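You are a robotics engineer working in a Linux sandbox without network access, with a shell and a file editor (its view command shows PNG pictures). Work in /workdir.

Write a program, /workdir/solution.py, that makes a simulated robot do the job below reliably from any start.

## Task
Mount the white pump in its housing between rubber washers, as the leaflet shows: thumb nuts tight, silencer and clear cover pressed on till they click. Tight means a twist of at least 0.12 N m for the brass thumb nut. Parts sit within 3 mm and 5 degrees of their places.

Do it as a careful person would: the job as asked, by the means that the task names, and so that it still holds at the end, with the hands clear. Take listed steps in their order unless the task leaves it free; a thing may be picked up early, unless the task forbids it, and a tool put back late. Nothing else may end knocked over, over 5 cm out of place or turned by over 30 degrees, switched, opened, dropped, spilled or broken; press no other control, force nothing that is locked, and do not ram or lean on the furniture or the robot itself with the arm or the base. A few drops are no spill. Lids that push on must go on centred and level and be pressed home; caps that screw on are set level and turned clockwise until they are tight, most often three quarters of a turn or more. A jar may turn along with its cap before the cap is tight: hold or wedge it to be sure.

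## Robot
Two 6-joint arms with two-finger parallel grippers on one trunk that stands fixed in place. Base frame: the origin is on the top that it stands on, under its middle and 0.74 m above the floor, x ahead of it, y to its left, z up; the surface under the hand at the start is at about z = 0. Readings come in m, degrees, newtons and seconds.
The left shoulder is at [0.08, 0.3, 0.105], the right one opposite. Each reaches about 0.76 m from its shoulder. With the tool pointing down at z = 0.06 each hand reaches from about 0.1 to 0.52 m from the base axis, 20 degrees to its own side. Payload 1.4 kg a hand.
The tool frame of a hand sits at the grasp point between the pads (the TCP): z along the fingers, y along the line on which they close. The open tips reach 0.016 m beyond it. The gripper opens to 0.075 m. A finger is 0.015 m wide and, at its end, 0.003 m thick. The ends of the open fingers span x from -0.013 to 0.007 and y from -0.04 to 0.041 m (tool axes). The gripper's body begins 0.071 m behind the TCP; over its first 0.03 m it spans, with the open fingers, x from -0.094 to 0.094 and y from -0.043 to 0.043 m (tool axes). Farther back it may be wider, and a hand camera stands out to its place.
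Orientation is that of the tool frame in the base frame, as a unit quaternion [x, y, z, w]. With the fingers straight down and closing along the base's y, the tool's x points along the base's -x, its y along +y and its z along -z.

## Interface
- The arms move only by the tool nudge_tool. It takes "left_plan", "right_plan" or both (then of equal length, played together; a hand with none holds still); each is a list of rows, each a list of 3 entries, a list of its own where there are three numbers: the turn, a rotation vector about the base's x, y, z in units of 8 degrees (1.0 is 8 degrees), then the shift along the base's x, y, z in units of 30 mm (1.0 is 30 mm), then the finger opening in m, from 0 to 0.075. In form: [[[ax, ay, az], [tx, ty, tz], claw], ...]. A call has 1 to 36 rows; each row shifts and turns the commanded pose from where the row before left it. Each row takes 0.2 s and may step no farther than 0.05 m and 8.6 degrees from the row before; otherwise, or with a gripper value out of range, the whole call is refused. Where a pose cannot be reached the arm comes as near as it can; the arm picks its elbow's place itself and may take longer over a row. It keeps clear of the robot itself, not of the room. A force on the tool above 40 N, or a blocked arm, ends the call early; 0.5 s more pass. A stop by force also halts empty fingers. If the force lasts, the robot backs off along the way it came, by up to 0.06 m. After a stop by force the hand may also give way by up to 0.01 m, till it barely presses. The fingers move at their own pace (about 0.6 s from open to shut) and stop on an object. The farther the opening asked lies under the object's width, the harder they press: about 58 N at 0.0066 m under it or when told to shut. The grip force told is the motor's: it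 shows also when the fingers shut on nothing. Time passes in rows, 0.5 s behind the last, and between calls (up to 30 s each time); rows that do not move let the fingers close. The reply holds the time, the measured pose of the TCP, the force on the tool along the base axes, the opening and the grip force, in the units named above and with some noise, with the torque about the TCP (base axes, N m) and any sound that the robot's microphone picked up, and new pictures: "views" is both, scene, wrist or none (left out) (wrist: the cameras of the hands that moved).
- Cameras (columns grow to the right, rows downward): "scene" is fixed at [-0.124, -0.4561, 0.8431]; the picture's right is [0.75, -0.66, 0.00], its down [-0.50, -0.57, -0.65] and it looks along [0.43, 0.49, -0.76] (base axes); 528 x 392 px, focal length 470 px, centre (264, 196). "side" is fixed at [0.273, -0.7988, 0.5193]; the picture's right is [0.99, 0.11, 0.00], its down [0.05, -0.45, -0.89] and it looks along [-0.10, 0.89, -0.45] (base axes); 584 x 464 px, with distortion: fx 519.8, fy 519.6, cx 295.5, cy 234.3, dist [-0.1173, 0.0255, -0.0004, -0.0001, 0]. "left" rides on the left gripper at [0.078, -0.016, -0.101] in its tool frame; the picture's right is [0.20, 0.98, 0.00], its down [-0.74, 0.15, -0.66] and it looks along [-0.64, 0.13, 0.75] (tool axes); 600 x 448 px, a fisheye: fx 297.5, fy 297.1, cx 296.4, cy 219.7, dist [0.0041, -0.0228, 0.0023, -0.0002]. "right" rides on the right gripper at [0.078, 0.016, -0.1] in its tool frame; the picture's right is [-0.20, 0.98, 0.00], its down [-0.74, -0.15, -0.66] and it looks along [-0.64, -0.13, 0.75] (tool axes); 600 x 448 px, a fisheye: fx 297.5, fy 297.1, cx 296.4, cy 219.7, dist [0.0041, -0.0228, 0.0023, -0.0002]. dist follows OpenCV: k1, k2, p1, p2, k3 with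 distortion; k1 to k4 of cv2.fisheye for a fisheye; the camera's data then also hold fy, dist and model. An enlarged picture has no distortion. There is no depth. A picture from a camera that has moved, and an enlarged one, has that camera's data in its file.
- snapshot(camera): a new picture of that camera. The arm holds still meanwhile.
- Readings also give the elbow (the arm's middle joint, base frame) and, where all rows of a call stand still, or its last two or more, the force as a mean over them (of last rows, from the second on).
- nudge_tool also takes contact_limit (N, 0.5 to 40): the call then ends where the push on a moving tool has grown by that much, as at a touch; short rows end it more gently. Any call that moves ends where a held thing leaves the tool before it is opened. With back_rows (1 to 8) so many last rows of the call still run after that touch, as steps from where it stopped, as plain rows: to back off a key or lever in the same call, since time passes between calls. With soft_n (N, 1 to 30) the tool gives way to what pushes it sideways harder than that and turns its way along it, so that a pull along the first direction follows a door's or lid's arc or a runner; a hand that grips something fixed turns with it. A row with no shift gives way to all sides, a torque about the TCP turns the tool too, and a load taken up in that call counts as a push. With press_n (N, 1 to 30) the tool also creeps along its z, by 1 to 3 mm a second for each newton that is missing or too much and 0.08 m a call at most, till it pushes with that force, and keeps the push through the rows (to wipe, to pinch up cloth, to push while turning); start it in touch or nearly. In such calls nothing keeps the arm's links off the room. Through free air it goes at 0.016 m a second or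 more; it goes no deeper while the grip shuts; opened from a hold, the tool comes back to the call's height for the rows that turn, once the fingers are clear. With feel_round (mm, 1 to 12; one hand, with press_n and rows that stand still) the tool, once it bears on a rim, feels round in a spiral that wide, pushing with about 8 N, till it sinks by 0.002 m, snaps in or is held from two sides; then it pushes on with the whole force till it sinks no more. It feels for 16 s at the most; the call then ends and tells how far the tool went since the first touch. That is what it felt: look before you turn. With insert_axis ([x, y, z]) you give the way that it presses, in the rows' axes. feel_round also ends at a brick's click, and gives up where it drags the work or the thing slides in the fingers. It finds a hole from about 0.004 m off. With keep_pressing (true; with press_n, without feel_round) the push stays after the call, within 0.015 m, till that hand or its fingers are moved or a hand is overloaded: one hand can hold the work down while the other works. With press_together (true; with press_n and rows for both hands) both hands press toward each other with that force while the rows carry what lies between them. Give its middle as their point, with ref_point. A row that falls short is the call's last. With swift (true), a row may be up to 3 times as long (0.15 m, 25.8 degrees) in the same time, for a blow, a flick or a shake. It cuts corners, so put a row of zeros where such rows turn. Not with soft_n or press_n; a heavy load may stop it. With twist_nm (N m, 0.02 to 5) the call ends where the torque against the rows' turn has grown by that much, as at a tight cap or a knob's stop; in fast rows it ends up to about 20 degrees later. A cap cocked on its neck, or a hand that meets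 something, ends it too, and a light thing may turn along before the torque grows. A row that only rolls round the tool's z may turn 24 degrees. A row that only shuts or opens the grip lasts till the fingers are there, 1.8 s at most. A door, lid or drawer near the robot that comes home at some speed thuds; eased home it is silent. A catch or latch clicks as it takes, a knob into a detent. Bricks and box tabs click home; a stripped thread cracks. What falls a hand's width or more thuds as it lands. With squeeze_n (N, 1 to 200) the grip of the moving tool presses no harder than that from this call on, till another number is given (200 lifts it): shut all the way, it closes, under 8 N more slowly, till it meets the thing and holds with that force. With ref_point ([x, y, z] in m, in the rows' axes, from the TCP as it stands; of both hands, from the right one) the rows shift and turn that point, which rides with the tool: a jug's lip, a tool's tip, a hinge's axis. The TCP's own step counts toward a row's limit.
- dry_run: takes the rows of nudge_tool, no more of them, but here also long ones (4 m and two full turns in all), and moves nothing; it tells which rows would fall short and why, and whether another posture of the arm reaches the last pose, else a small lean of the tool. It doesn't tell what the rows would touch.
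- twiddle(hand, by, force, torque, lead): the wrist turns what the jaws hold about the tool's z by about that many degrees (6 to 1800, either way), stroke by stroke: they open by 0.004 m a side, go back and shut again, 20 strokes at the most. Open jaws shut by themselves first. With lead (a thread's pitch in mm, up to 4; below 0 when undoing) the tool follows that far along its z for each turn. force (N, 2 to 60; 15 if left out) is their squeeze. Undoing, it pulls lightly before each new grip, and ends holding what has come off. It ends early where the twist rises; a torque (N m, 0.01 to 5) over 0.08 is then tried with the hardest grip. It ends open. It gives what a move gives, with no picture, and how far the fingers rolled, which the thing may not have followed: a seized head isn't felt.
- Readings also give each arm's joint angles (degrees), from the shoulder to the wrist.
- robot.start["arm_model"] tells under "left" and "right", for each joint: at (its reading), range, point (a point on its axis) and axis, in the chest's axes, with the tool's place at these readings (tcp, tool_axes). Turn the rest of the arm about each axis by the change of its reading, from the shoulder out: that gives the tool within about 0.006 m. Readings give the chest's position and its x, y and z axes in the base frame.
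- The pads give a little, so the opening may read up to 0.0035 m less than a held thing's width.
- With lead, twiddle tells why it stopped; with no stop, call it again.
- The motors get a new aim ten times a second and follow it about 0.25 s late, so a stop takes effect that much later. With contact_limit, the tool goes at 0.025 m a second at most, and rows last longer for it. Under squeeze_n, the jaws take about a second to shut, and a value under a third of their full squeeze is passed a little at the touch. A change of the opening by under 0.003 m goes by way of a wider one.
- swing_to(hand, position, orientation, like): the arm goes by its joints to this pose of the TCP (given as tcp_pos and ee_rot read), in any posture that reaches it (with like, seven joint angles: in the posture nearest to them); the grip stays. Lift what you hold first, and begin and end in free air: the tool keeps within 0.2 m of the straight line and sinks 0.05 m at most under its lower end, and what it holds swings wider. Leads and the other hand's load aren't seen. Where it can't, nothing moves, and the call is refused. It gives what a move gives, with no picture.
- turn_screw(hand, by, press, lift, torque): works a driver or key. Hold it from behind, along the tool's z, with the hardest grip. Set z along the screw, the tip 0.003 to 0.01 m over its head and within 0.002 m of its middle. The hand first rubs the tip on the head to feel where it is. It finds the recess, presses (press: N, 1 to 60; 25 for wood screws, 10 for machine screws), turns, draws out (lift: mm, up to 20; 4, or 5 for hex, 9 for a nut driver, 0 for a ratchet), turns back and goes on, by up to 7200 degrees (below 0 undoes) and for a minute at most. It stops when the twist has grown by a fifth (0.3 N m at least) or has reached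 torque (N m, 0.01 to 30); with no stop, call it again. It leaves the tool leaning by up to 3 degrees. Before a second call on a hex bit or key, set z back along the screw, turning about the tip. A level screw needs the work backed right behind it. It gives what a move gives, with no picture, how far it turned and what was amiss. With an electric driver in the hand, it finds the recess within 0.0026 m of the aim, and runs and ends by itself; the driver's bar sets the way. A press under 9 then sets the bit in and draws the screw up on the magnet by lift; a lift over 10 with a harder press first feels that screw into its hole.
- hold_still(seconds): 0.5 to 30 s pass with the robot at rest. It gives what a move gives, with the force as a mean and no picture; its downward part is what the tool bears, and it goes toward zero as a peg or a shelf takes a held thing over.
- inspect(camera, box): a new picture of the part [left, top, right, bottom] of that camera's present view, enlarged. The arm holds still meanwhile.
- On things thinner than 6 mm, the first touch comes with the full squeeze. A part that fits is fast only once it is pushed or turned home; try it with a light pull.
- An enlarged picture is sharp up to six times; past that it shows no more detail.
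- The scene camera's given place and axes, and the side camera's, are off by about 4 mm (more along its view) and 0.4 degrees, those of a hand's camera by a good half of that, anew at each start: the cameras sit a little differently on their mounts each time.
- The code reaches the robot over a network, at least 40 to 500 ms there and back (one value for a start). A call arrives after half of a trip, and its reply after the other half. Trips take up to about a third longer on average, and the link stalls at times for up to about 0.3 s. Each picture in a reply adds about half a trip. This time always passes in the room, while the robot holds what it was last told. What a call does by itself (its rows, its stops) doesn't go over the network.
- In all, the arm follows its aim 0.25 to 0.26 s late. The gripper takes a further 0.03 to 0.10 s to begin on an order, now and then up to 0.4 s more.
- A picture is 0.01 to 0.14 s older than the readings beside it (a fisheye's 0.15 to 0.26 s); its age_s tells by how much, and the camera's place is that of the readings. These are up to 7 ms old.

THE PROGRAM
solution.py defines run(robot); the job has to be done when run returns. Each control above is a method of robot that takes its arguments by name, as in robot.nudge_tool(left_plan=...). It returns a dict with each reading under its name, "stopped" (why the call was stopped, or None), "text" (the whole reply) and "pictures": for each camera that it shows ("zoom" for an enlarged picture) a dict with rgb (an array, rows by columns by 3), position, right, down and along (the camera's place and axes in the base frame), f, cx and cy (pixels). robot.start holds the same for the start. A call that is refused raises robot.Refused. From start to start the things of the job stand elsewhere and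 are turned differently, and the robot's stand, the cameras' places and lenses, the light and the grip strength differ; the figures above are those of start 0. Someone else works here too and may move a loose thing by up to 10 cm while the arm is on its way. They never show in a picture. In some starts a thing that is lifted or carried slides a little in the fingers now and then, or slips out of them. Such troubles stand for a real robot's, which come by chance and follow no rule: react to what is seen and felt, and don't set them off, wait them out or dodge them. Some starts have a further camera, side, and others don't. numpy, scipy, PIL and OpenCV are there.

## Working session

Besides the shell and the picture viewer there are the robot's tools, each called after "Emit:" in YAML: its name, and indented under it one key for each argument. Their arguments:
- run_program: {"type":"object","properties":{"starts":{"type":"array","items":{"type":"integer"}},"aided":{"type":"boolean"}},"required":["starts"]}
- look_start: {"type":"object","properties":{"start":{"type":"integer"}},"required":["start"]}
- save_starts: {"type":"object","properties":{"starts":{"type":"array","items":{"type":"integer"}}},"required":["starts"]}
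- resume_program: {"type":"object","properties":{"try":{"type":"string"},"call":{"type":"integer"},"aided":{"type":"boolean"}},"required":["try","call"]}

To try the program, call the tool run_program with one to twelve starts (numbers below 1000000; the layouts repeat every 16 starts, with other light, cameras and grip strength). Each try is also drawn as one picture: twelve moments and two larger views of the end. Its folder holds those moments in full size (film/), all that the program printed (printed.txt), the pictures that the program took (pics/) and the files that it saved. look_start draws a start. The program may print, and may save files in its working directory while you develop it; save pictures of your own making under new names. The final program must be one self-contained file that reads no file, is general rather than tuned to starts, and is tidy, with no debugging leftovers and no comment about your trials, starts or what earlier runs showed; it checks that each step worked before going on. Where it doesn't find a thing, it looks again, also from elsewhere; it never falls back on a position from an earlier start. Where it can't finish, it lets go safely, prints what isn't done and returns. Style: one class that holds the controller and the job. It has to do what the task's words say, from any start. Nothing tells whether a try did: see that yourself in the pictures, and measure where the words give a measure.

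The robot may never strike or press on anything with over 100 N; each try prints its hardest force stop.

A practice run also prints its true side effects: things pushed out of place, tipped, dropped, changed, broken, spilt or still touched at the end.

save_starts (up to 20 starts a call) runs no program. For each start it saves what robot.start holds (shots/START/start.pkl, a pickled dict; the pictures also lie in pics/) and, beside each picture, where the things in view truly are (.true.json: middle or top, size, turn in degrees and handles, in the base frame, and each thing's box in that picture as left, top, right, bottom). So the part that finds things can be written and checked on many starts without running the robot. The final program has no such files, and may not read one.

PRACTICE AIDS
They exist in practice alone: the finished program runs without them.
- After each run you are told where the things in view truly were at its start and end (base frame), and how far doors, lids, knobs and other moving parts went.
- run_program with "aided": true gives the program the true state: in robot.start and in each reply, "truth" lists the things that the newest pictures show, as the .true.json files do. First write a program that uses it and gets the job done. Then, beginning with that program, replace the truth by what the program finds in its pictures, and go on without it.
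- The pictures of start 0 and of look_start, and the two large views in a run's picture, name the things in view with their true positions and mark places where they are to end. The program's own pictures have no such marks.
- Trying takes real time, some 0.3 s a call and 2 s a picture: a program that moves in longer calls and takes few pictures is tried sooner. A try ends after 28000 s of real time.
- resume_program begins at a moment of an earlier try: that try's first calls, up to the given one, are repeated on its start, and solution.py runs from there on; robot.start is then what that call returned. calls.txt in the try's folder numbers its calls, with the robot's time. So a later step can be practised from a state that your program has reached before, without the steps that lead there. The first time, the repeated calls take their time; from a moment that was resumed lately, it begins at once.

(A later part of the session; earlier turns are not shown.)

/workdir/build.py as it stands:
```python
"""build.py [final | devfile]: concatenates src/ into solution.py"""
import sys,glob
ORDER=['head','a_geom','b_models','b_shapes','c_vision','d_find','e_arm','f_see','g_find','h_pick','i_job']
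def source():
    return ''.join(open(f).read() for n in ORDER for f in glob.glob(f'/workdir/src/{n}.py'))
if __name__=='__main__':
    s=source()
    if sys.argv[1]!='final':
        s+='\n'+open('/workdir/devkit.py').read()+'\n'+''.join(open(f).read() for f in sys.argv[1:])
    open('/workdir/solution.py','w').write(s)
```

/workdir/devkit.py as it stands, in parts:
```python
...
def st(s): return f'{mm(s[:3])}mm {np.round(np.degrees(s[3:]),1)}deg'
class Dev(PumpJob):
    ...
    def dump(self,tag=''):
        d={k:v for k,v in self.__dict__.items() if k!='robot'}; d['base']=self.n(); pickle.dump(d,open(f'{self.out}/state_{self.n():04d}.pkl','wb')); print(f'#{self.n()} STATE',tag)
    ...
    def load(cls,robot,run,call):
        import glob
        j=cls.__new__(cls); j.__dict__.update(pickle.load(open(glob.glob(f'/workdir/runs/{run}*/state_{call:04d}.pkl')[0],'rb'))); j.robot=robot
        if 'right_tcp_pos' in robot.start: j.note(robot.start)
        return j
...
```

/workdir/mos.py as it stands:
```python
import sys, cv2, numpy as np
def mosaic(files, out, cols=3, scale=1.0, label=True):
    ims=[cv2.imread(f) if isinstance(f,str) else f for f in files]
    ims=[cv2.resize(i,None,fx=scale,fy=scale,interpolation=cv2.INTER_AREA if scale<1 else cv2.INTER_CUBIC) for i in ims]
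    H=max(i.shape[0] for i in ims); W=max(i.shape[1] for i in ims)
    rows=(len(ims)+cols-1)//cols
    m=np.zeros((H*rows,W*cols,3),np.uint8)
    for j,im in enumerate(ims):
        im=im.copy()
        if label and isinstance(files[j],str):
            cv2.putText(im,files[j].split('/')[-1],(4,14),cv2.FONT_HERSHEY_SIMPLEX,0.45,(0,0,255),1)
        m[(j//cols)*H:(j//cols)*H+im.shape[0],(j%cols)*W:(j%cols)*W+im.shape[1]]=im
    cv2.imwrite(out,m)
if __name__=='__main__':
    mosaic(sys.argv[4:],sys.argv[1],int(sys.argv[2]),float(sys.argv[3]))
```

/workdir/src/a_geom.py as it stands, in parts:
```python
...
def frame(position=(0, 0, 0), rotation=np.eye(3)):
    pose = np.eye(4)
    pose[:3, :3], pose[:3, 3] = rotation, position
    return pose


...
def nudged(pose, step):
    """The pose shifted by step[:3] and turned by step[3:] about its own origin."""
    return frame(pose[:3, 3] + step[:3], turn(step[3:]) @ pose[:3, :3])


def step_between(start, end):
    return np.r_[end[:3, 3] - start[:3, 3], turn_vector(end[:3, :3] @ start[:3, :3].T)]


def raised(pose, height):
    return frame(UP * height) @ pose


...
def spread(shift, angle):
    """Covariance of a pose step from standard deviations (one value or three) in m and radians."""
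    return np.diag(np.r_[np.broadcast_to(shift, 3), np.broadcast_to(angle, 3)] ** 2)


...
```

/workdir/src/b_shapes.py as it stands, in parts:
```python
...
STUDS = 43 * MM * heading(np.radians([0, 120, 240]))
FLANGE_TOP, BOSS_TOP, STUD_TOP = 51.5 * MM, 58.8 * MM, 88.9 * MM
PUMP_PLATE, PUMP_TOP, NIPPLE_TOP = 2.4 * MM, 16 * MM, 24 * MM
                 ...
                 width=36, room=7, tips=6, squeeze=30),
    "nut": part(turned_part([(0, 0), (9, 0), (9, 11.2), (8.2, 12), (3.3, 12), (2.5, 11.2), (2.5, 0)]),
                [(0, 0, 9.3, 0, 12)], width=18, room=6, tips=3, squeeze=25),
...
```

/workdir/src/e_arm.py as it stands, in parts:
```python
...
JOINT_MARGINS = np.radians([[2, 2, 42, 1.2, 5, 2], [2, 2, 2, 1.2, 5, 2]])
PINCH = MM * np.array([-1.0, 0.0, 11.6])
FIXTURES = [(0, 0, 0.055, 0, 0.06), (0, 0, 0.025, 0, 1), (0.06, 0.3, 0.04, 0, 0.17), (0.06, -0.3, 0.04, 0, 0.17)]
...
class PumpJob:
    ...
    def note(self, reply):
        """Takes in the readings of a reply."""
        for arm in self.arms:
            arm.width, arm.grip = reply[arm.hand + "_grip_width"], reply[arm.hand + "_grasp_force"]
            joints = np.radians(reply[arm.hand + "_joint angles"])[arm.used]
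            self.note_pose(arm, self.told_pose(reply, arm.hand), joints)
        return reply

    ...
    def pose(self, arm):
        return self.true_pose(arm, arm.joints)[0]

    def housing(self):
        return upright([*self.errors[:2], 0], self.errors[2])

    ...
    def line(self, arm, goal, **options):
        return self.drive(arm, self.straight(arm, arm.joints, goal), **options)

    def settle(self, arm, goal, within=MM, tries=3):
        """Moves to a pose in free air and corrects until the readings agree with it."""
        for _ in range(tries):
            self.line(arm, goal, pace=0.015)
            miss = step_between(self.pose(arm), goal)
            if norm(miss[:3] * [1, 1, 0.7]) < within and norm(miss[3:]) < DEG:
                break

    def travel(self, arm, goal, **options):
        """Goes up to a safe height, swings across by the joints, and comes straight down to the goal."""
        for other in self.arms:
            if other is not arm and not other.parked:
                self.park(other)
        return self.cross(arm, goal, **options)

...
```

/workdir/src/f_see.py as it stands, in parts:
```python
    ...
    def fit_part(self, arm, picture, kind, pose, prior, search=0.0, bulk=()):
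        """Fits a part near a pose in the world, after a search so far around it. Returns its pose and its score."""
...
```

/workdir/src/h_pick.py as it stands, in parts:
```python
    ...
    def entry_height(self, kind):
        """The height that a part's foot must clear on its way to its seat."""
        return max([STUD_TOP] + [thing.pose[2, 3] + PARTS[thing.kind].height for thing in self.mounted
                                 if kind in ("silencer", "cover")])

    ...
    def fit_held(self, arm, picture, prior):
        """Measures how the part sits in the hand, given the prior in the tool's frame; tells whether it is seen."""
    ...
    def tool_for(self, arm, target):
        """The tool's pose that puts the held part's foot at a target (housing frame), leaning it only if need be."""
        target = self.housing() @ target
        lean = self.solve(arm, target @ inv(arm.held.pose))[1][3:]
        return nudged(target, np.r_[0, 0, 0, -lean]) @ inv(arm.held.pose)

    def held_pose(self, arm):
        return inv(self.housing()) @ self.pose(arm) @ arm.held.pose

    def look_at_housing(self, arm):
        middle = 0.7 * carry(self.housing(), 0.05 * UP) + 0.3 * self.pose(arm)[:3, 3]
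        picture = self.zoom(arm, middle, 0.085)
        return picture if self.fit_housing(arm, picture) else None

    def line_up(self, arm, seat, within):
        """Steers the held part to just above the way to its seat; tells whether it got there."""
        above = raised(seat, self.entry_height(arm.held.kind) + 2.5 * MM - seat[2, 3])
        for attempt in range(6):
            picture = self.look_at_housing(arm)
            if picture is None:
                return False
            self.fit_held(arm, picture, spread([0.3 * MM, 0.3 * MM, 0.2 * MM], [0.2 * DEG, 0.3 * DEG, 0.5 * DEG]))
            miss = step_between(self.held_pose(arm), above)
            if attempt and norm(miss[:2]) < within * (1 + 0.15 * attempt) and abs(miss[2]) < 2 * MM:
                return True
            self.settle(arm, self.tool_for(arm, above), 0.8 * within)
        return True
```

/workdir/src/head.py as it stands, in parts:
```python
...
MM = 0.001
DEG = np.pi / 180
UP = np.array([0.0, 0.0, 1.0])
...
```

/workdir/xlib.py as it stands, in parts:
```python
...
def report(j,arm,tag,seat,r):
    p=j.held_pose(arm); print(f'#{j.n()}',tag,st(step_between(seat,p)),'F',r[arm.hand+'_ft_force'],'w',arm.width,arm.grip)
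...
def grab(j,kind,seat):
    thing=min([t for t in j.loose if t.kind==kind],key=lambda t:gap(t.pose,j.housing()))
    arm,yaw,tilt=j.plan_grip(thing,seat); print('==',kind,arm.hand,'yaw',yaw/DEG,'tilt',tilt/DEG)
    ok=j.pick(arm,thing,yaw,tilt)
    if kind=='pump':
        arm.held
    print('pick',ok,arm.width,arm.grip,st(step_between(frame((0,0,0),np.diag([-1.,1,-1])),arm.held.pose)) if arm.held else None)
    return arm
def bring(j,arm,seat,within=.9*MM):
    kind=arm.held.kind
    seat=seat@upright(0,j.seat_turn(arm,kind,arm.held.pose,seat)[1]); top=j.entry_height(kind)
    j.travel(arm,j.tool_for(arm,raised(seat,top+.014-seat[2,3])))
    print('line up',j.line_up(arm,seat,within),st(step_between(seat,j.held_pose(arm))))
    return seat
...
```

Emit:
run_program:
  starts: [0]
  aided: true

```text
start 0: the program ran to its end; ended at 346 s after 187 calls; force stops 0; side effects: none; picture: runs/012_start0/film.png
truly, at the start (base frame, m): thick rubber washer middle [0.292, 0.201, 0.01], turned -112.0 degrees; thick rubber washer middle [0.276, 0.162, 0.01], turned -112.0 degrees; thick rubber washer middle [0.26, 0.123, 0.01], turned -112.0 degrees; thick rubber washer middle [0.331, 0.185, 0.01], turned -112.0 degrees; thick rubber washer middle [0.314, 0.146, 0.01], turned -112.0 degrees; thick rubber washer middle [0.298, 0.107, 0.01], turned -112.0 degrees; white pump middle [0.443, 0.236, 0.012], turned -65.0 degrees; brass thumb nut middle [0.148, -0.051, 0.006], turned -119.0 degrees; brass thumb nut middle [0.189, -0.22, 0.006], turned -72.0 degrees; brass thumb nut middle [0.172, -0.174, 0.006], turned -70.0 degrees; blue silencer middle [0.148, -0.232, 0.008], turned -144.0 degrees; clear pump cover middle [0.377, -0.216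, 0.036], turned 46.0 degrees; yellow washer carrier middle [0.295, 0.154, 0.006], turned -112.0 degrees; black pump housing middle [0.32, -0.02, 0.056], turned -90.0 degrees; leaflet middle [0.614, -0.02, 0.133], turned -90.0 degrees
truly, at the end (base frame, m): thick rubber washer middle [0.298, -0.057, 0.075], turned -41.0 degrees; thick rubber washer middle [0.362, -0.02, 0.075], turned -124.0 degrees; thick rubber washer middle [0.297, 0.017, 0.063], turned -121.0 degrees; thick rubber washer middle [0.298, 0.018, 0.075], turned -139.0 degrees; thick rubber washer middle [0.298, -0.057, 0.063], turned 134.0 degrees; thick rubber washer middle [0.362, -0.02, 0.063], turned -82.0 degrees; white pump middle [0.33, -0.021, 0.08], turned -90.0 degrees; brass thumb nut middle [0.148, -0.051, 0.006], turned -119.0 degrees; brass thumb nut middle [0.189, -0.22, 0.006], turned -72.0 degrees; brass thumb nut middle [0.172, -0.174, 0.006], turned -70.0 degrees; blue silencer middle [0.148, -0.232, 0.008], turned -144.0 degrees; clear pump cover middle [0.377, -0.216, 0.036], turned 46.0 degrees; black pump housing middle [0.319, -0.02, 0.056], turned -90.0 degrees; yellow washer carrier middle [0.294, 0.155, 0.006], turned -112.0 degrees
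.  197.2   4.1] moved [ 4.  -3.8 -0.9]mm [ 0.2  0.5 -0. ]deg
#145 settle x1 [-0.6  1.  -0.5]mm [0.2 0.1 0.2]deg
#146 washer 0.69/1.00 x3 at [295.9 196.4   4.1] moved [-0.1 -0.7  0. ]mm [ 0.1  0.  -0. ]deg
#147 settle x1 [ 0.7  0.4 -0.2]mm [0.1 0.1 0.1]deg
#150 washer 0.69/0.78 at [295.1 196.7  30. ] moved [ 0.2 -0.1 -0.1]mm [-0.6 -0.2  0. ]deg
pick True 0.0181 16.5 [-1.4 -0.  16.9]mm [  0.1   0.1 -23.1]deg
#152 housing left 0.76/0.76 [0.6 0.8 0.3]mm [-0.4  0.   0.1]deg 
#152 washer 0.44/0.74 at [304.6 -61.2 108.1] moved [-0.   0.1 -0. ]mm [-0.  0. -0.]deg
#155 settle x3 [ 0.7 -1.7 -0.7]mm [ 0.  -0.1  0.1]deg
#156 housing left 0.80/0.67 [ 0.5  0.1 -0.1]mm [0.1 0.1 0.1]deg 
#156 washer 0.45/0.74 at [304.  -62.3  90.2] moved [ 0.  0. -0.]mm [-0.  0. -0.]deg
#159 settle x3 [ 0.6 -0.3  3. ]mm [-0.3 -0.4 -0.2]deg
#160 housing left 0.79/0.70 [-0.4 -0.2  0. ]mm [-0.  -0.1 -0.1]deg 
#160 washer 0.42/0.73 at [303.3 -61.6  94.2] moved [-0.  0. -0.]mm [-0.  0. -0.]deg
#163 settle x3 [ 0.5 -0.3 -0.1]mm [-0.1  0.1  0. ]deg
#164 housing left 0.81/0.68 [ 0.  -0.2  0.1]mm [-0.  0. -0.]deg 
#164 washer 0.45/0.74 at [303.4 -61.6  91.4] moved [-0. -0. -0.]mm [-0.  0. -0.]deg
line up True [ 0.8 -0.9 21.2]mm [-0.1  0.1 -0. ]deg
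#165 down [-0.3  0.5  0.8]mm [0.2 0.2 0.3]deg F [2.9, -3.1, 3.7] w 0.0181 16.6
nut 0 (array([168. , -37.2, 145. ]), np.float64(0.0))
#170 nut 0.53/1.00 x3 at [151.2 -53.1  -0.4] moved [ 3.2 -2.1 -0.4]mm [ 1.3 -0.8 -0. ]deg
nut 60 (array([149.2, -28.9, 145. ]), np.float64(8.537736462515939e-07))
#173 nut 0.56/1.00 x3 at [150.5 -52.7  -1.3] moved [-0.7  0.4 -0.9]mm [-1.1  0.  -0.1]deg
nut -60 (array([172.5, -63.1, 145. ]), np.float64(0.0))
#176 nut 0.57/1.00 x3 at [151.2 -53.3   0.6] moved [ 0.6 -0.6  1.9]mm [ 0.4 -1.4  0. ]deg
silencer 0 (array([ 172.3, -231.2,  145. ]), np.float64(0.0))
#179 silencer 0.80/1.00 x3 at [ 149.5 -236.1    0.9] moved [ 1.5 -4.1  0.9]mm [-0.3  0.1 -0. ]deg
silencer 60 (array([ 160.9, -214.7,  145. ]), np.float64(0.0))
#182 silencer 0.75/1.00 x3 at [ 150.2 -236.3    1. ] moved [ 0.8 -0.2  0.1]mm [ 0.2 -0.1  0. ]deg
silencer -60 (array([ 155. , -253.6,  145. ]), np.float64(7.999999999999981))
#185 silencer 0.80/1.00 x3 at [ 150.6 -236.5    0.3] moved [ 0.3 -0.2 -0.7]mm [-0.2  0.2 -0. ]deg
cover 0 (array([ 391.3, -226.9,  145. ]), np.float64(7.999999999999981))
cover 60 (array([ 395.9, -200.7,  145. ]), np.float64(0.0))
cover -60 (array([ 380.8, -240. ,  145. ]), np.float64(0.0))
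#187 STATE stack
calls 188 pics 64 real 486 cpu 22
```

```bash
cd /workdir && cat runs/012_start0/printed.txt | cut -c1-170 | head -150; ls runs/012_start0/pics | tail -14
```

```text
#1 mount right 0.77/0.86 [ 0.  -1.3  2.2]mm [-0.1  0.1  0.1]deg
#2 mount left 0.77/0.86 [-0.6  0.5  1.4]mm [-0.   0.1  0. ]deg
#5 housing right 0.80/0.99 x6 [0.7 1.1 3.8]mm [-1.5 -3.   0.1]deg 
#7 housing right 0.78/0.98 [0.3 0.7 0.9]mm [-0.2  0.1  0.2]deg 
#9 housing right 0.76/0.97 [-0.2 -0.8 -0.3]mm [-0.1 -0.1  0.1]deg 
#11 housing right 0.79/0.95 [ 0.2 -0.8  0. ]mm [0.  0.1 0.1]deg 
[319.95 -20.39  14.52] [ 1.43 -0.25 -0.25 -0.21  3.15 -0.13  0.    1.21  0.86  0.39  0.02  0.    0.04 -0.02  0.05 -0.02  0.    0.05  0.11  0.    0.   -0.    0.   -0.  ]
#14 housing left 0.77/0.97 x6 [-7.8 -6.9  5.6]mm [-2.4 -1.3  2.8]deg 
#16 housing left 0.73/0.98 [-0.2  1.6 -2.1]mm [-0.5  0.1  0.2]deg 
#18 housing left 0.77/0.95 [ 1.1  1.  -0. ]mm [-0.1 -0.4  0.2]deg 
#20 housing left 0.79/0.94 [-1.9 -1.3  1.8]mm [ 0.1  0.1 -0.1]deg 
[323.52 -22.69 -10.91] [ 0.87 -1.24  0.49 -1.85 -0.01  2.28  0.    2.32  0.45  0.19 -0.01  0.    0.04  0.1  -0.09  0.   -0.08 -0.01  0.06 -0.    0.   -0.    0.01 -0.  ]
== washer right yaw 14.677976035900805 tilt 4.0
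#23 washer 0.69/1.00 x3 at [300.5 106.7   5.8] moved [ 2.5 -0.3  0.8]mm [ 0.2 -0.1  0. ]deg
#24 settle x1 [-0.3  0.9  0.6]mm [ 0.6 -0.6 -0.1]deg
#25 washer 0.63/1.00 x3 at [300.2 106.7   6.2] moved [-0.3 -0.   0.4]mm [0.2 0.1 0. ]deg
#26 settle x1 [-0.2  0.1 -0.7]mm [-0.  -0.1  0.3]deg
#29 washer 0.52/0.77 at [300.6 107.2  31. ] moved [-0.2 -0.2  0.1]mm [-1.2 -0.1  0.5]deg
pick True 0.018 16.7 [-0.3 -0.1 16.1]mm [ 1.   3.9 14.4]deg
#31 housing right 0.75/0.83 [ 1.1 -0.7  0.5]mm [ 0.  0. -0.]deg 
#31 washer 0.59/0.71 at [367.4 -23.2 110.6] moved [ 0.   0.1 -0. ]mm [-0.  0. -0.]deg
#34 settle x3 [0.3 0.1 0.9]mm [ 0.2 -0.1  0.2]deg
#35 housing right 0.75/0.78 [ 0.1 -0.4 -0.3]mm [-0.  0. -0.]deg 
#35 washer 0.55/0.71 at [366.7 -23.7  92.1] moved [-0.  0. -0.]mm [-0.  0. -0.]deg
line up True [ 0.2 -0.6 33.3]mm [ 0.1 -0.   0.2]deg
#36 down [0.1 0.1 1.7]mm [ 0.2 -0.3 -0.3]deg F [3.0, 0.5, 1.2] w 0.0178 15.8
== washer left yaw -41.47854662307776 tilt 0.0
#41 washer 0.71/1.00 x3 at [263.4 119.4   6.6] moved [ 3.4 -3.6  1.6]mm [ 0.3  0.1 -0. ]deg
#42 settle x1 [ 0.7 -0.3  0.2]mm [0.1 0.  0.1]deg
#43 washer 0.69/1.00 x3 at [263.3 118.9   6.9] moved [-0.1 -0.5  0.3]mm [0.2 0.1 0. ]deg
#44 settle x1 [-0.1 -0.4  0.4]mm [-0.   0.1 -0. ]deg
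#47 washer 0.66/0.74 at [262.6 118.6  33.5] moved [ 0.1 -0.1 -0.2]mm [-0.2 -0.3 -0. ]deg
pick True 0.0173 17.1 [-0.9  0.  16.8]mm [ -0.2   0.  -41.6]deg
#49 housing left 0.80/0.77 [ 0.5  0.7 -1.9]mm [-0.4 -0.2  0.4]deg 
#49 washer 0.64/0.70 at [304.   15.1 104.8] moved [ 0.  0. -0.]mm [0. 0. 0.]deg
#52 settle x3 [-0.1 -0.3 -1.1]mm [ 0.1  0.3 -0. ]deg
#53 housing left 0.77/0.70 [ 0.9  0.9 -0.1]mm [ 0.  -0.   0.1]deg 
#53 washer 0.55/0.70 at [303.5  14.9  89.9] moved [ 0.  0. -0.]mm [0. 0. 0.]deg
line up True [ 0.7  0.7 31.1]mm [0.1 0.2 0. ]deg
#54 down [-0.4 -0.7  0.4]mm [-0.1 -0.1 -0.2]deg F [3.7, -2.8, 0.3] w 0.0173 17.4
== washer left yaw -31.20190872971672 tilt 0.0
#58 washer 0.74/1.00 x3 at [318.8 142.5   4.9] moved [ 4.8 -3.5 -0.1]mm [0.3 0.2 0. ]deg
#59 settle x1 [ 0.7 -0.3  1.5]mm [-0.1  0.1  0. ]deg
#60 washer 0.68/1.00 x3 at [318.4 142.1   5.1] moved [-0.4 -0.4  0.2]mm [0.1 0.1 0. ]deg
#62 settle x2 [-0.1  0.2 -0.9]mm [ 0.1 -0.1 -0.1]deg
#65 washer 0.70/0.77 at [318.8 143.   31. ] moved [ 0.2 -0.2 -0.2]mm [-0.7  0.3  0.1]deg
pick True 0.0178 16.7 [-1.1 -0.1 16.7]mm [  0.5   0.6 -31.3]deg
#67 housing left 0.78/0.82 [-0.1  0.4 -1.1]mm [-0.1  0.2 -0. ]deg 
#67 washer 0.66/0.72 at [303.8 -59.3 106.8] moved [ 0. -0. -0.]mm [ 0. -0.  0.]deg
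#68 settle x1 [ 0.1 -0.5 -0. ]mm [ 0.   0.2 -0.2]deg
#69 housing left 0.79/0.76 [ 0.6  0.3 -0.5]mm [-0. -0.  0.]deg 
#69 washer 0.59/0.71 at [303.  -59.8  91. ] moved [-0. -0. -0.]mm [ 0. -0. -0.]deg
line up True [ 0.8  0.6 32.2]mm [ 0.1  0.  -0.1]deg
#70 down [-0.6 -1.2 -0. ]mm [ 0.3  0.2 -0.2]deg F [2.0, -3.5, 2.9] w 0.0178 16.9
#74 pump 0.84/1.00 x3 at [437.6 226.5  -2.5] moved [-5.4 -9.5 -2.5]mm [ 0.4  0.2 24.5]deg
== pump left yaw 4.009622762713611 tilt 4.0
#76 pump 0.82/1.00 x3 at [437.9 224.7  -1.9] moved [ 0.3 -1.9  0.6]mm [  0.5  -1.  119.8]deg
#78 settle x2 [-0.8  0.5 -1.4]mm [-0.   0.5 -0. ]deg
#79 pump 0.78/1.00 x3 at [437.8 224.1  -1.7] moved [-0.1 -0.5  0.2]mm [  0.1  -1.  119.9]deg
#81 settle x2 [ 0.5 -0.1 -0.1]mm [ 0.  -0.1 -0. ]deg
#84 pump 0.72/0.87 at [437.5 224.1  22.4] moved [ 0.3  0.1 -0. ]mm [-0.1 -0.  -0.2]deg
pick True 0.0349 28.0 [-1.8  0.1 19.9]mm [  3.2   2.9 100. ]deg
#86 housing left 0.76/0.61 [ 0.9  1.1 -0.1]mm [-0.2 -0.  -0. ]deg 
#86 pump 0.73/0.87 at [325.8 -21.9 109.2] moved [ 0.  0. -0.]mm [ 0.   0.  -0.1]deg
#88 settle x2 [ 0.1  0.  -0.7]mm [ 0.3 -0.1  0.1]deg
#89 housing left 0.75/0.57 [1.1 0.8 0.1]mm [0.  0.1 0.1]deg 
#89 pump 0.75/0.87 at [325.4 -22.8  90.7] moved [0. 0. 0.]mm [-0.   0.   0.1]deg
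#92 settle x3 [-0.  -0.3 -0. ]mm [-0.1 -0.  -0.1]deg
#93 housing left 0.75/0.57 [-0.2 -0.  -0.2]mm [-0.1  0.1 -0. ]deg 
#93 pump 0.72/0.87 at [324.2 -24.2  91.1] moved [-0.  0.  0.]mm [-0.  0. -0.]deg
line up True [-0.2 -0.6 23.3]mm [-0.3  0.1 -0.2]deg
#94 down [-0.3 -0.6  1. ]mm [-0.4 -0.  -0.2]deg F [2.0, -2.4, 0.0] w 0.0349 28.5
== washer left yaw -32.54318910370665 tilt 10.0
#98 washer 0.68/1.00 x3 at [281.1 158.9   4.9] moved [ 5.1 -3.1 -0.1]mm [0.1 0.  0. ]deg
#99 settle x1 [ 1.4  0.1 -0.1]mm [0.2 0.1 0. ]deg
#100 washer 0.62/1.00 x3 at [280.9 158.4   5.2] moved [-0.2 -0.5  0.3]mm [-0.1 -0.1 -0. ]deg
#103 settle x3 [-0.5  0.6 -1.3]mm [0.  0.1 0.1]deg
#106 washer 0.59/0.76 at [281.5 156.4  33.7] moved [ 0.5 -0.3  0. ]mm [-0.1  0.2  0.1]deg
pick True 0.0178 17.1 [-1.3 -0.  17.4]mm [ -2.9   9.6 -32.6]deg
#108 housing left 0.75/0.80 [-1.1 -1.4  0.8]mm [-0.1  0.  -0.3]deg 
#108 washer 0.67/0.71 at [365.4 -25.2 108.3] moved [ 0.1 -0.  -0. ]mm [0.  0.1 0. ]deg
#111 settle x3 [ 0.3  1.  -1.4]mm [0.2 0.1 0.3]deg
#112 housing left 0.74/0.74 [ 0.7  0.6 -0.5]mm [0.1 0.  0.1]deg 
#112 washer 0.64/0.71 at [368.  -21.8  89.2] moved [ 0.1  0.  -0. ]mm [0. 0. 0.]deg
#115 settle x3 [ 0.1 -0.1  0.5]mm [-0.1 -0.2 -0. ]deg
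#116 housing left 0.75/0.75 [1.1 1.  0.2]mm [-0.1 -0.1  0.2]deg 
#116 washer 0.67/0.71 at [368.2 -23.   91.8] moved [ 0. -0. -0.]mm [0. 0. 0.]deg
#117 settle x1 [0.4 0.1 0.4]mm [0.2 0.1 0.2]deg
#118 housing left 0.75/0.75 [ 0.2  0.3 -0. ]mm [0. 0. 0.]deg 
#118 washer 0.67/0.71 at [367.4 -23.5  91.8] moved [ 0. -0. -0.]mm [0. 0. 0.]deg
line up True [ 0.3  0.4 21.6]mm [0.2 0.1 0.1]deg
#119 down [ 0.1 -0.3  0.1]mm [0.2 0.3 0.1]deg F [2.1, -2.6, 1.8] w 0.0178 17.0
== washer left yaw -22.96863187702073 tilt 0.0
#123 washer 0.72/1.00 x3 at [334.  180.8   4.3] moved [ 3.  -4.2 -0.7]mm [0.3 0.3 0. ]deg
#124 settle x1 [0.8 0.  0.8]mm [-0.1  0.3  0.1]deg
#125 washer 0.67/1.00 x3 at [333.7 180.2   4.1] moved [-0.3 -0.5 -0.2]mm [0.1 0.1 0. ]deg
#126 settle x1 [-0.4  0.1 -0.1]mm [-0.1 -0.1  0.1]deg
#129 washer 0.70/0.77 at [333.9 179.9  30.2] moved [ 0.4 -0.2 -0. ]mm [-0.3  0.1  0. ]deg
pick True 0.0181 17.2 [-1.8 -0.  16.3]mm [  0.    0.4 -22.8]deg
#131 housing left 0.79/0.76 [-0.8 -1.3 -0.5]mm [ 0.   0.1 -0.1]deg 
#131 washer 0.67/0.73 at [303.9  13.  106.6] moved [ 0.1  0.  -0. ]mm [ 0.  0. -0.]deg
#134 settle x3 [ 0.1 -0.1 -0.9]mm [ 0.  -0.   0.1]deg
#135 housing left 0.79/0.70 [ 1.   0.4 -0.1]mm [-0.  -0.   0.1]deg 
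#135 washer 0.68/0.74 at [304.6  14.5  90.5] moved [ 0. -0. -0.]mm [0. 0. 0.]deg
#138 settle x3 [0.6 0.2 1.4]mm [-0.1  0.  -0.2]deg
#139 housing left 0.79/0.70 [0.2 0.3 0.1]mm [0. 0. 0.]deg 
#139 washer 0.68/0.73 at [303.8  14.5  92.8] moved [-0. -0. -0.]mm [ 0.  0. -0.]deg
line up True [ 0.1  0.6 22.6]mm [-0.1  0.2 -0.2]deg
#140 down [0.2 0.1 0.5]mm [-0.1  0.2 -0.1]deg F [3.1, -2.2, 1.5] w 0.0181 16.7
== washer left yaw -23.079311453086408 tilt 0.0
#144 washer 0.75/1.00 x3 at [296.  197.2   4.1] moved [ 4.  -3.8 -0.9]mm [ 0.2  0.5 -0. ]deg
#145 settle x1 [-0.6  1.  -0.5]mm [0.2 0.1 0.2]deg
#146 washer 0.69/1.00 x3 at [295.9 196.4   4.1] moved [-0.1 -0.7  0. ]mm [ 0.1  0.  -0. ]deg
#147 settle x1 [ 0.7  0.4 -0.2]mm [0.1 0.1 0.1]deg
#150 washer 0.69/0.78 at [295.1 196.7  30. ] moved [ 0.2 -0.1 -0.1]mm [-0.6 -0.2  0. ]deg
pick True 0.0181 16.5 [-1.4 -0.  16.9]mm [  0.1   0.1 -23.1]deg
#152 housing left 0.76/0.76 [0.6 0.8 0.3]mm [-0.4  0.   0.1]deg 
#152 washer 0.44/0.74 at [304.6 -61.2 108.1] moved [-0.   0.1 -0. ]mm [-0.  0. -0.]deg
#155 settle x3 [ 0.7 -1.7 -0.7]mm [ 0.  -0.1  0.1]deg
#156 housing left 0.80/0.67 [ 0.5  0.1 -0.1]mm [0.1 0.1 0.1]deg 
#156 washer 0.45/0.74 at [304.  -62.3  90.2] moved [ 0.  0. -0.]mm [-0.  0. -0.]deg
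#159 settle x3 [ 0.6 -0.3  3. ]mm [-0.3 -0.4 -0.2]deg
#160 housing left 0.79/0.70 [-0.4 -0.2  0. ]mm [-0.  -0.1 -0.1]deg 
#160 washer 0.42/0.73 at [303.3 -61.6  94.2] moved [-0.  0. -0.]mm [-0.  0. -0.]deg
#163 settle x3 [ 0.5 -0.3 -0.1]mm [-0.1  0.1  0. ]deg
#164 housing left 0.81/0.68 [ 0.  -0.2  0.1]mm [-0.  0. -0.]deg 
#164 washer 0.45/0.74 at [303.4 -61.6  91.4] moved [-0. -0. -0.]mm [-0.  0. -0.]deg
line up True [ 0.8 -0.9 21.2]mm [-0.1  0.1 -0. ]deg
#165 down [-0.3  0.5  0.8]mm [0.2 0.2 0.3]deg F [2.9, -3.1, 3.7] w 0.0181 16.6
nut 0 (array([168. , -37.2, 145. ]), np.float64(0.0))
#170 nut 0.53/1.00 x3 at [151.2 -53.1  -0.4] moved [ 3.2 -2.1 -0.4]mm [ 1.3 -0.8 -0. ]deg
nut 60 (array([149.2, -28.9, 145. ]), np.float64(8.537736462515939e-07))
#173 nut 0.56/1.00 x3 at [150.5 -52.7  -1.3] moved [-0.7  0.4 -0.9]mm [-1.1  0.  -0.1]deg
nut -60 (array([172.5, -63.1, 145. ]), np.float64(0.0))
#176 nut 0.57/1.00 x3 at [151.2 -53.3   0.6] moved [ 0.6 -0.6  1.9]mm [ 0.4 -1.4  0. ]deg
silencer 0 (array([ 172.3, -231.2,  145. ]), np.float64(0.0))
#179 silencer 0.80/1.00 x3 at [ 149.5 -236.1    0.9] moved [ 1.5 -4.1  0.9]mm [-0.3  0.1 -0. ]deg
silencer 60 (array([ 160.9, -214.7,  145. ]), np.float64(0.0))
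#182 silencer 0.75/1.00 x3 at [ 150.2 -236.3    1. ] moved [ 0.8 -0.2  0.1]mm [ 0.2 -0.1  0. ]deg
silencer -60 (array([ 155. , -253.6,  145. ]), np.float64(7.999999999999981))
#185 silencer 0.80/1.00 x3 at [ 150.6 -236.5    0.3] moved [ 0.3 -0.2 -0.7]mm [-0.2  0.2 -0. ]deg
cover 0 (array([ 391.3, -226.9,  145. ]), np.float64(7.999999999999981))
cover 60 (array([ 395.9, -200.7,  145. ]), np.float64(0.0))
cover -60 (array([ 380.8, -240. ,  145. ]), np.float64(0.0))
#187 STATE stack
calls 188 pics 64 real 486 cpu 22
210_zoom.json
210_zoom.png
213_zoom.json
213_zoom.png
214_zoom.json
214_zoom.png
216_zoom.json
216_zoom.png
217_zoom.json
217_zoom.png
219_zoom.json
219_zoom.png
220_zoom.json
220_zoom.png
```

```bash
cd /workdir && ls runs/012_start0/pics/*zoom.png | tail -12 | xargs python mos.py tmp/m.png 4 0.6 && ls runs/012_start0/fit | tail -6 | sed 's#^#runs/012_start0/fit/#' | xargs python mos.py tmp/m2.png 3 1
```

```text
(no output)
```

View /workdir/tmp/m.png

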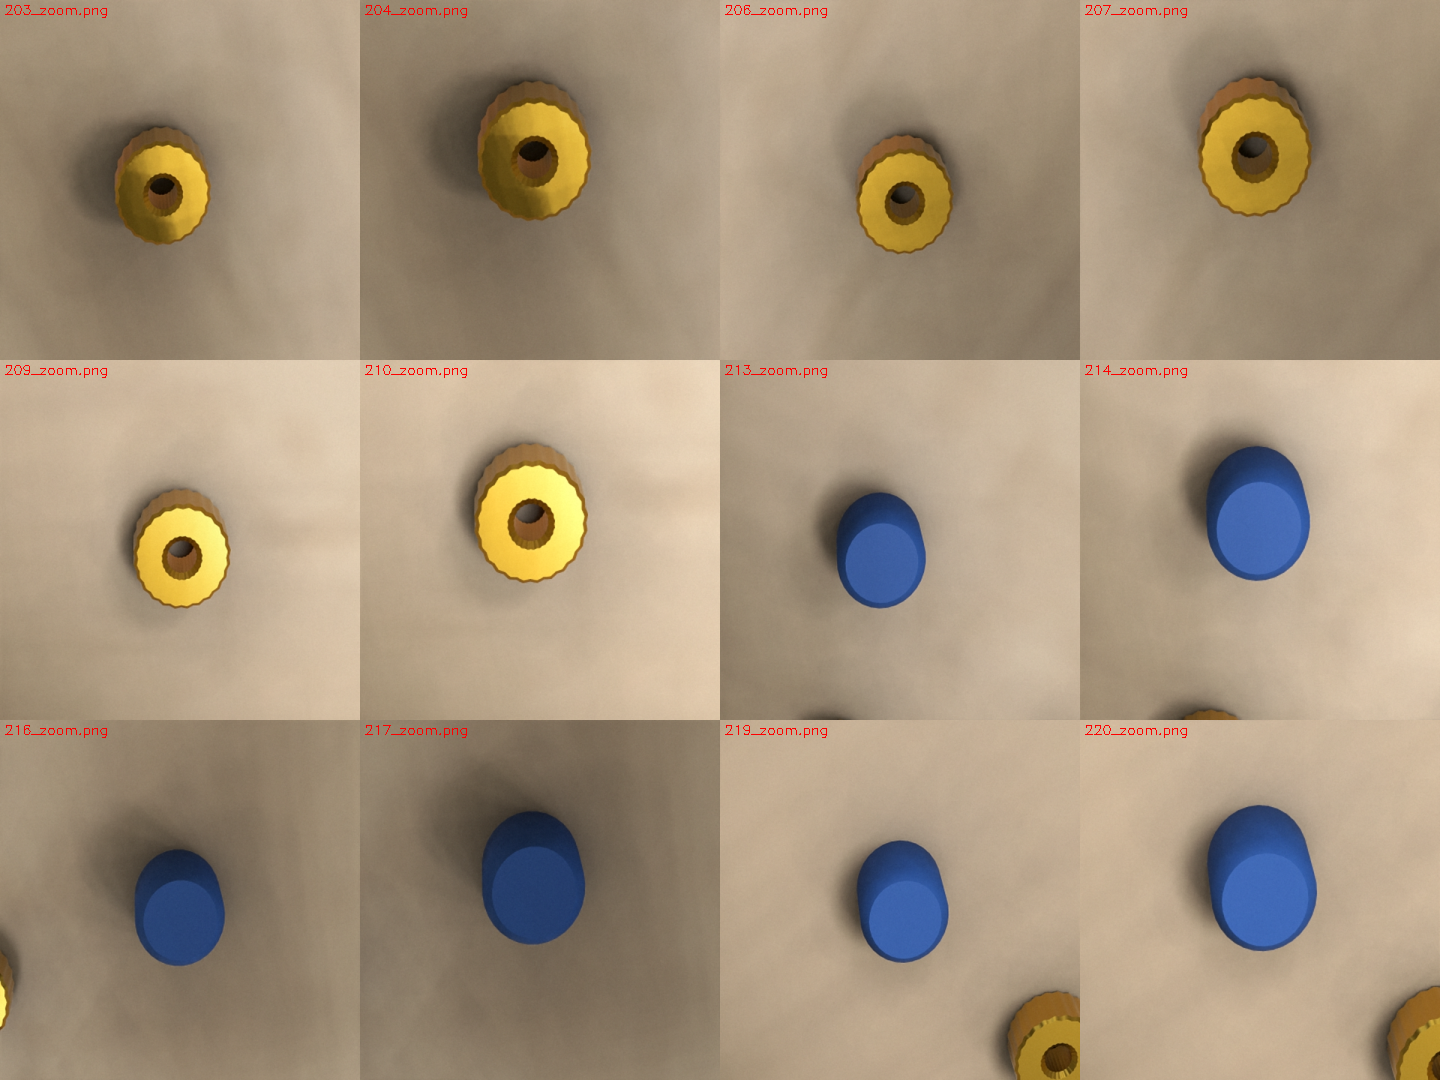

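View /workdir/tmp/m2.png

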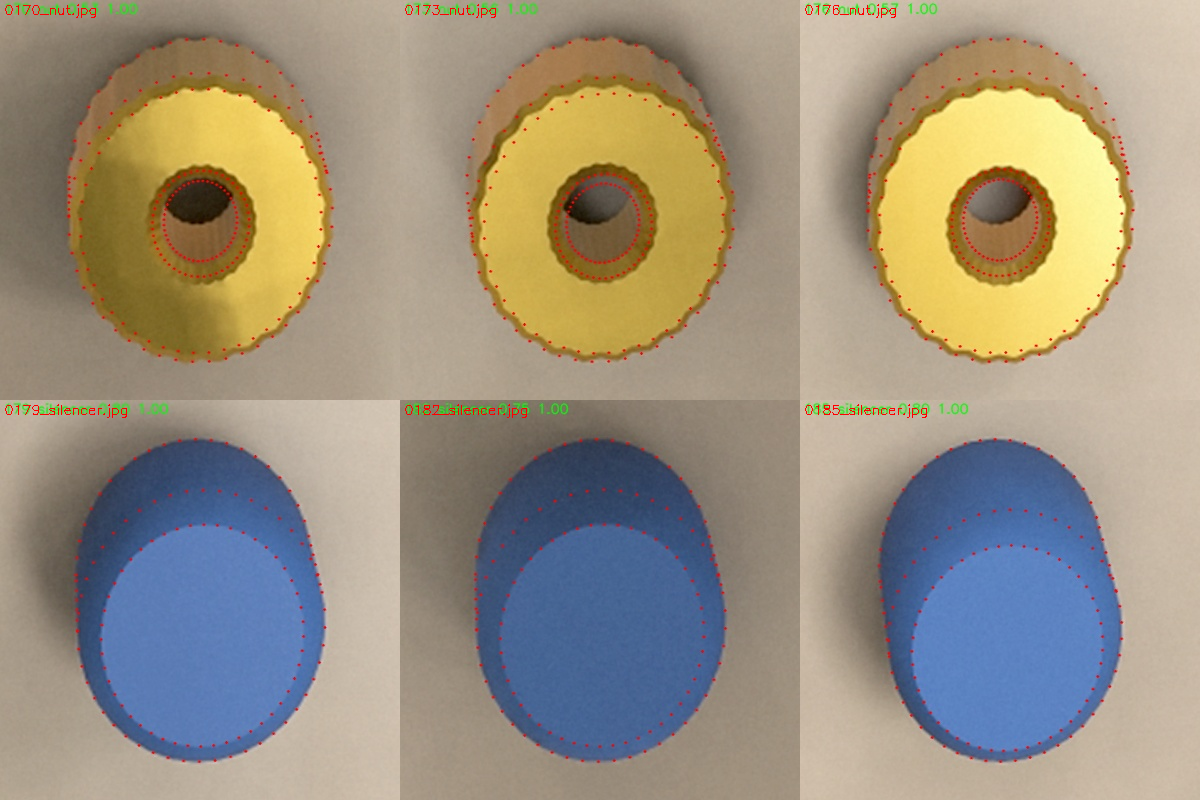

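```bash
cd /workdir && sed -i 's/(0, 0), (9, 0), (9, 11.2), (8.2, 12), (3.3, 12), (2.5, 11.2), (2.5, 0)/(0, 0), (8.85, 0), (8.85, 11.5), (8.35, 12), (3.7, 12), (3.7, 0)/' src/b_shapes.py && cat > t11.py <<'EOF'
import pickle,sys,numpy as np
from scipy.spatial.transform import Rotation as R
np.set_printoptions(linewidth=200,suppress=True,precision=2)
L=pickle.load(open(sys.argv[1]+'/log.pkl','rb')); a,b=map(int,sys.argv[2:4])
last={h:L[0][2] for h in('left','right')}
for i,(n,kw,r) in enumerate(L):
    if n!='nudge_tool' or isinstance(r,str): continue
    h='left' if 'left_plan' in kw else 'right'
    if a<=i<=b:
        rows=kw[h+'_plan']; c=np.sum([x[1] for x in rows],0)*30; cr=np.sum([x[0] for x in rows],0)*8
        p=last[h]; m=(np.array(r[h+'_tcp_pos'])-p[h+'_tcp_pos'])*1000; mr=np.degrees((R.from_quat(r[h+'_ee_rot'])*R.from_quat(p[h+'_ee_rot']).inv()).as_rotvec())
        print(i,h,len(rows),'cmd',c,cr,'got',m,mr,'dq',np.array(r[h+'_joint angles'])-p[h+'_joint angles'],'q',np.round(r[h+'_joint angles']),'F',r[h+'_ft_force'])
    last[h]=r
EOF
python t11.py runs/012_start0 151 165;  python t11.py runs/012_start0 107 119; python t11.py runs/012_start0 30 36
```

```text
151 left 23 cmd [   9.42 -256.77   71.92] [ 0.6  -1.84 72.06] got [  10.  -257.9   76.7] [ 1.15 -2.65 72.26] dq [ 27.1  26.1   0.  -54.8  26.8   0.   99.3] q [50. 36.  0. 57. 88. 90. 98.] F [0.6, 0.1, 0.8]
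153 left 3 cmd [ -1.63   0.19 -16.54] [ 1.48  0.68 -0.27] got [ -2.2   0.6 -16. ] [ 1.52  0.8  -0.36] dq [ 0.3  0.8  0.   2.3 -1.4  0.4  0. ] q [50. 37.  0. 60. 86. 90. 98.] F [0.8, -0.3, 0.7]
154 left 2 cmd [ 0.84 -0.58 -0.24] [-0.04 -0.18 -0.03] got [ 0.1 -0.1 -0.8] [ 0.1   0.05 -0.  ] dq [ 0.   0.2  0.  -0.1  0.   0.   0. ] q [50. 37.  0. 59. 86. 90. 98.] F [-1.1, 1.9, 0.2]
155 left 2 cmd [ 0.75 -0.47  0.57] [-0.14 -0.23 -0.03] got [ 1.5 -2.2 -0.1] [-0.12 -0.3   0.1 ] dq [ 0.1  0.3  0.  -0.6  0.   0.2  0.2] q [50. 37.  0. 59. 86. 91. 98.] F [7.5, -7.8, 4.2]
157 left 2 cmd [-1.12  1.8   1.24] [-0.14  0.03 -0.11] got [-0.4  1.7 -1.8] [ 0.42  0.19 -0.1 ] dq [-0.1  0.   0.   0.4 -0.1  0.1 -0.1] q [50. 37.  0. 59. 86. 91. 98.] F [3.3, -3.3, 1.8]
158 left 2 cmd [-0.49  0.08  2.58] [-0.62 -0.14 -0.08] got [-1.1  1.4  1.8] [-0.42 -0.18 -0.26] dq [ 0.  -1.   0.   1.2 -0.6 -0.1 -0.4] q [50. 36.  0. 60. 85. 91. 97.] F [-2.8, 3.5, -2.1]
159 left 2 cmd [ 0.82 -1.17  0.8 ] [-0.19  0.05  0.23] got [ 1.1 -1.7  3.7] [-0.44 -0.44 -0.05] dq [ 0.   0.1  0.  -0.9  0.3  0.   0. ] q [50. 36.  0. 60. 86. 91. 97.] F [-1.0, 1.6, -1.1]
161 left 2 cmd [ 0.32  1.26 -2.74] [0.37 0.61 0.51] got [-0.1  0.8 -1.8] [0.03 0.51 0.52] dq [-0.1  0.   0.   0.5 -0.2 -0.3  0.4] q [50. 36.  0. 60. 86. 90. 98.] F [0.4, -0.7, 0.2]
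162 left 2 cmd [ 0.94  0.34 -1.11] [ 0.32 -0.01 -0.12] got [ 0.   1.  -1.1] [ 0.31  0.14 -0.11] dq [-0.2  0.3  0.  -0.2  0.3  0.  -0.2] q [50. 36.  0. 60. 86. 90. 98.] F [-2.6, 2.7, -0.3]
163 left 2 cmd [ 0.88 -0.76 -0.01] [ 0.   -0.16 -0.02] got [ 1.3 -1.1 -0.1] [-0.1  -0.05  0.  ] dq [ 0.   0.4  0.  -0.7  0.2  0.   0. ] q [50. 37.  0. 59. 86. 90. 98.] F [-2.2, 1.4, -1.7]
165 left 9 cmd [ -1.21   0.51 -22.23] [ 0.18 -0.08 -0.05] got [ -1.3   0.5 -20.3] [0.32 0.14 0.15] dq [ 0.1 -0.7  0.   5.7 -4.8  0.1  0.2] q [50. 36.  0. 65. 81. 90. 98.] F [2.9, -3.1, 3.7]
107 left 23 cmd [  89.78 -177.76   71.73] [ -0.16  -0.5  -13.58] got [  88.1 -179.3   76.5] [ -0.71  -0.71 -13.91] dq [ 13.9  42.7   0.  -76.9  33.3  -0.1   0.1] q [46. 43.  0. 43. 84. 90. -2.] F [-3.4, 3.8, -1.8]
109 left 3 cmd [  2.61   2.01 -16.76] [0.72 0.02 0.5 ] got [  2.1   2.1 -19.8] [1.04 0.43 0.44] dq [-0.2 -0.3  0.   5.2 -3.9  0.5  0.2] q [46. 43.  0. 48. 81. 90. -2.] F [0.4, -0.8, 0.0]
110 left 2 cmd [0.34 0.42 2.99] [-0.27 -0.46  0.  ] got [ 1.3 -0.7  2.8] [-0.13 -0.57  0.02] dq [ 0.   0.   0.  -0.7  0.2  0.2 -0.1] q [46. 43.  0. 48. 81. 91. -2.] F [4.8, -4.8, 2.7]
111 left 2 cmd [-1.07  0.96  0.18] [-0.19  0.15 -0.03] got [-0.8  2.  -1.2] [-0.03  0.27  0.24] dq [-0.2 -0.7  0.   1.4 -0.6 -0.1  0. ] q [46. 42.  0. 49. 80. 90. -2.] F [6.7, -7.3, 1.3]
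113 left 2 cmd [-1.37 -2.31  2.16] [-0.39 -0.1  -0.34] got [-0.3 -1.3  2.8] [-0.54 -0.4  -0.16] dq [ 0.1 -0.4  0.   0.  -0.2 -0.2  0. ] q [46. 42.  0. 49. 80. 90. -2.] F [1.5, -3.3, 0.7]
114 left 2 cmd [-1.28 -0.97 -0.93] [ 0.22  0.19 -0.36] got [-1.2 -0.5  1.1] [ 0.17  0.04 -0.35] dq [ 0.2  0.1  0.  -0.4  0.4  0.1 -0.1] q [46. 42.  0. 49. 80. 90. -2.] F [0.2, 0.3, -0.3]
115 left 2 cmd [-0.09 -0.47 -2.09] [0.05 0.16 0.  ] got [ 0.  -0.5 -1.6] [-0.   -0.01 -0.05] dq [ 0.1  0.   0.   0.5 -0.4  0.   0. ] q [46. 42.  0. 49. 80. 90. -2.] F [2.2, -1.7, 1.7]
117 left 2 cmd [-0.98 -1.01 -0.31] [ 0.07  0.2  -0.06] got [-0.8 -0.8 -0.2] [0.25 0.28 0.05] dq [ 0.1  0.5  0.  -0.9  0.7  0.   0.1] q [46. 43.  0. 48. 81. 90. -2.] F [-2.0, 2.5, -0.5]
119 left 9 cmd [ -0.01  -0.41 -22.57] [-0.22 -0.09 -0.08] got [ -0.2  -0.7 -21.4] [-0.05  0.15 -0.11] dq [ 0.  -1.   0.   6.7 -5.6 -0.2  0. ] q [46. 42.  0. 55. 75. 90. -2.] F [2.1, -2.6, 1.8]
30 right 15 cmd [  65.7  -129.7    70.08] [-1.55 -2.71 26.98] got [  65.4 -128.6   77.5] [ 0.65 -1.22 27.15] dq [-14.9 -12.6   0.    4.4   8.6  -3.2 -42. ] q [41. 40.  0. 49. 86. 86. -1.] F [-1.3, -0.5, 1.1]
32 right 3 cmd [ -1.05   0.58 -19.13] [-0.43  0.58  0.17] got [ -0.9  -0.3 -23.2] [-0.92  1.12  0.01] dq [ 0.   0.1  0.   5.5 -4.1 -0.1  0. ] q [41. 40.  0. 54. 82. 86. -1.] F [0.6, 0.5, 0.0]
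33 right 2 cmd [-0.66  0.3   4.29] [ 0.41 -0.49  0.18] got [-0.4 -0.4  0.8] [ 0.19 -0.19  0.35] dq [ 0.  -0.6  0.   0.6 -0.4  0.  -0.3] q [41. 40.  0. 55. 82. 86. -1.] F [0.6, 0.1, -0.9]
34 right 2 cmd [-0.29  0.75  3.5 ] [ 0.22 -0.31 -0.17] got [0.1 0.8 4.4] [ 0.42 -0.45 -0.02] dq [ 0.1 -0.4  0.  -0.4  0.2  0.   0. ] q [41. 40.  0. 54. 82. 86. -1.] F [1.4, 1.1, -0.6]
36 right 13 cmd [ -0.47   1.19 -34.28] [-0.07  0.03 -0.08] got [ -0.7   0.8 -31.4] [ 0.08 -0.2  -0.37] dq [ 0.1 -1.2  0.   9.2 -8.1  0.   0.5] q [41. 38.  0. 64. 74. 86. -0.] F [3.0, 0.5, 1.2]
```

```bash
cd /workdir && python - <<'EOF'
p='src/h_pick.py'; s=open(p).read()
i=s.index("    def line_up(self")
s=s[:i]+'''    def line_up(self, arm, seat, within):
        """Steers the held part to just above the way to its seat; tells whether it got there."""
        above = raised(seat, self.entry_height(arm.held.kind) + 3.5 * MM - seat[2, 3])
        for attempt in range(7):
            picture = self.look_at_housing(arm)
            if picture is None:
                return False
            self.fit_held(arm, picture, spread([0.3 * MM, 0.3 * MM, 0.2 * MM], [0.2 * DEG, 0.3 * DEG, 0.5 * DEG]))
            miss = step_between(self.held_pose(arm), above)
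            if attempt and norm(miss[:2]) < within * (1 + 0.1 * attempt):
                return True
            self.settle(arm, self.tool_for(arm, above), within)
        return True
'''
open(p,'w').write(s)
p='src/e_arm.py'; s=open(p).read()
a=s.index("    def settle(self"); b=s.index("    def travel(self")
s=s[:a]+'''    def settle(self, arm, goal, within=MM, tries=3):
        """Moves to a pose in free air and corrects, ever more gently, until the readings agree with it."""
        for gain in (1, 0.7, 0.6, 0.6)[:tries]:
            self.line(arm, nudged(self.pose(arm), gain * step_between(self.pose(arm), goal)), pace=0.015)
            miss = step_between(self.pose(arm), goal)
            if norm(miss[:3] * [1, 1, 0.45]) < within and norm(miss[3:]) < 1.2 * DEG:
                break

'''+s[b:]
s=s.replace("PINCH = MM * np.array([-1.0, 0.0, 11.6])","PINCH = MM * np.array([0.0, 0.0, 11.6])")
open(p,'w').write(s)
EOF
cat > x5.py <<'EOF'
NUT_SEAT=BOSS_TOP+.018+PUMP_PLATE
def nut_look(j,arm,seat,z):
    pic=j.look_at_housing(arm); p,s=j.fit_part(arm,pic,'nut',j.housing()@raised(seat,z-seat[2,3]),spread([MM,MM,3*MM],2*DEG))
    p=inv(j.housing())@p; print('   nut seen',round(s,2),st(step_between(seat,p)),'tool',st(step_between(seat@frame(UP*.0186,np.diag([-1.,1,-1])),inv(j.housing())@j.pose(arm)))); return p[2,3]
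def main(robot):
    j=Dev.load(robot,'012',187)
    seat=frame(STUDS[2]+UP*NUT_SEAT); arm=grab(j,'nut',seat); j.dump('held')
    seat=bring(j,arm,seat); j.dump('above')
    for z in (.089,.087,.085,.083,.081,.079):
        r=j.line(arm,j.tool_for(arm,raised(seat,z-seat[2,3])),pace=.003); report(j,arm,f'to {z}',seat,r)
        if j.held_pose(arm)[2,3]>z+.003: break
    z=j.held_pose(arm)[2,3]; j.dump('on')
    z=nut_look(j,arm,seat,z); arm.held=None
    for k in range(4):
        r=j.note(robot.twiddle(hand=arm.hand,by=360,force=15,lead=1.0)); print(r['text']); arm.opening=arm.width
        z=nut_look(j,arm,seat,z)
    j.dump('turned')
EOF
python build.py xlib.py x5.py
```

```text
(no output)
```

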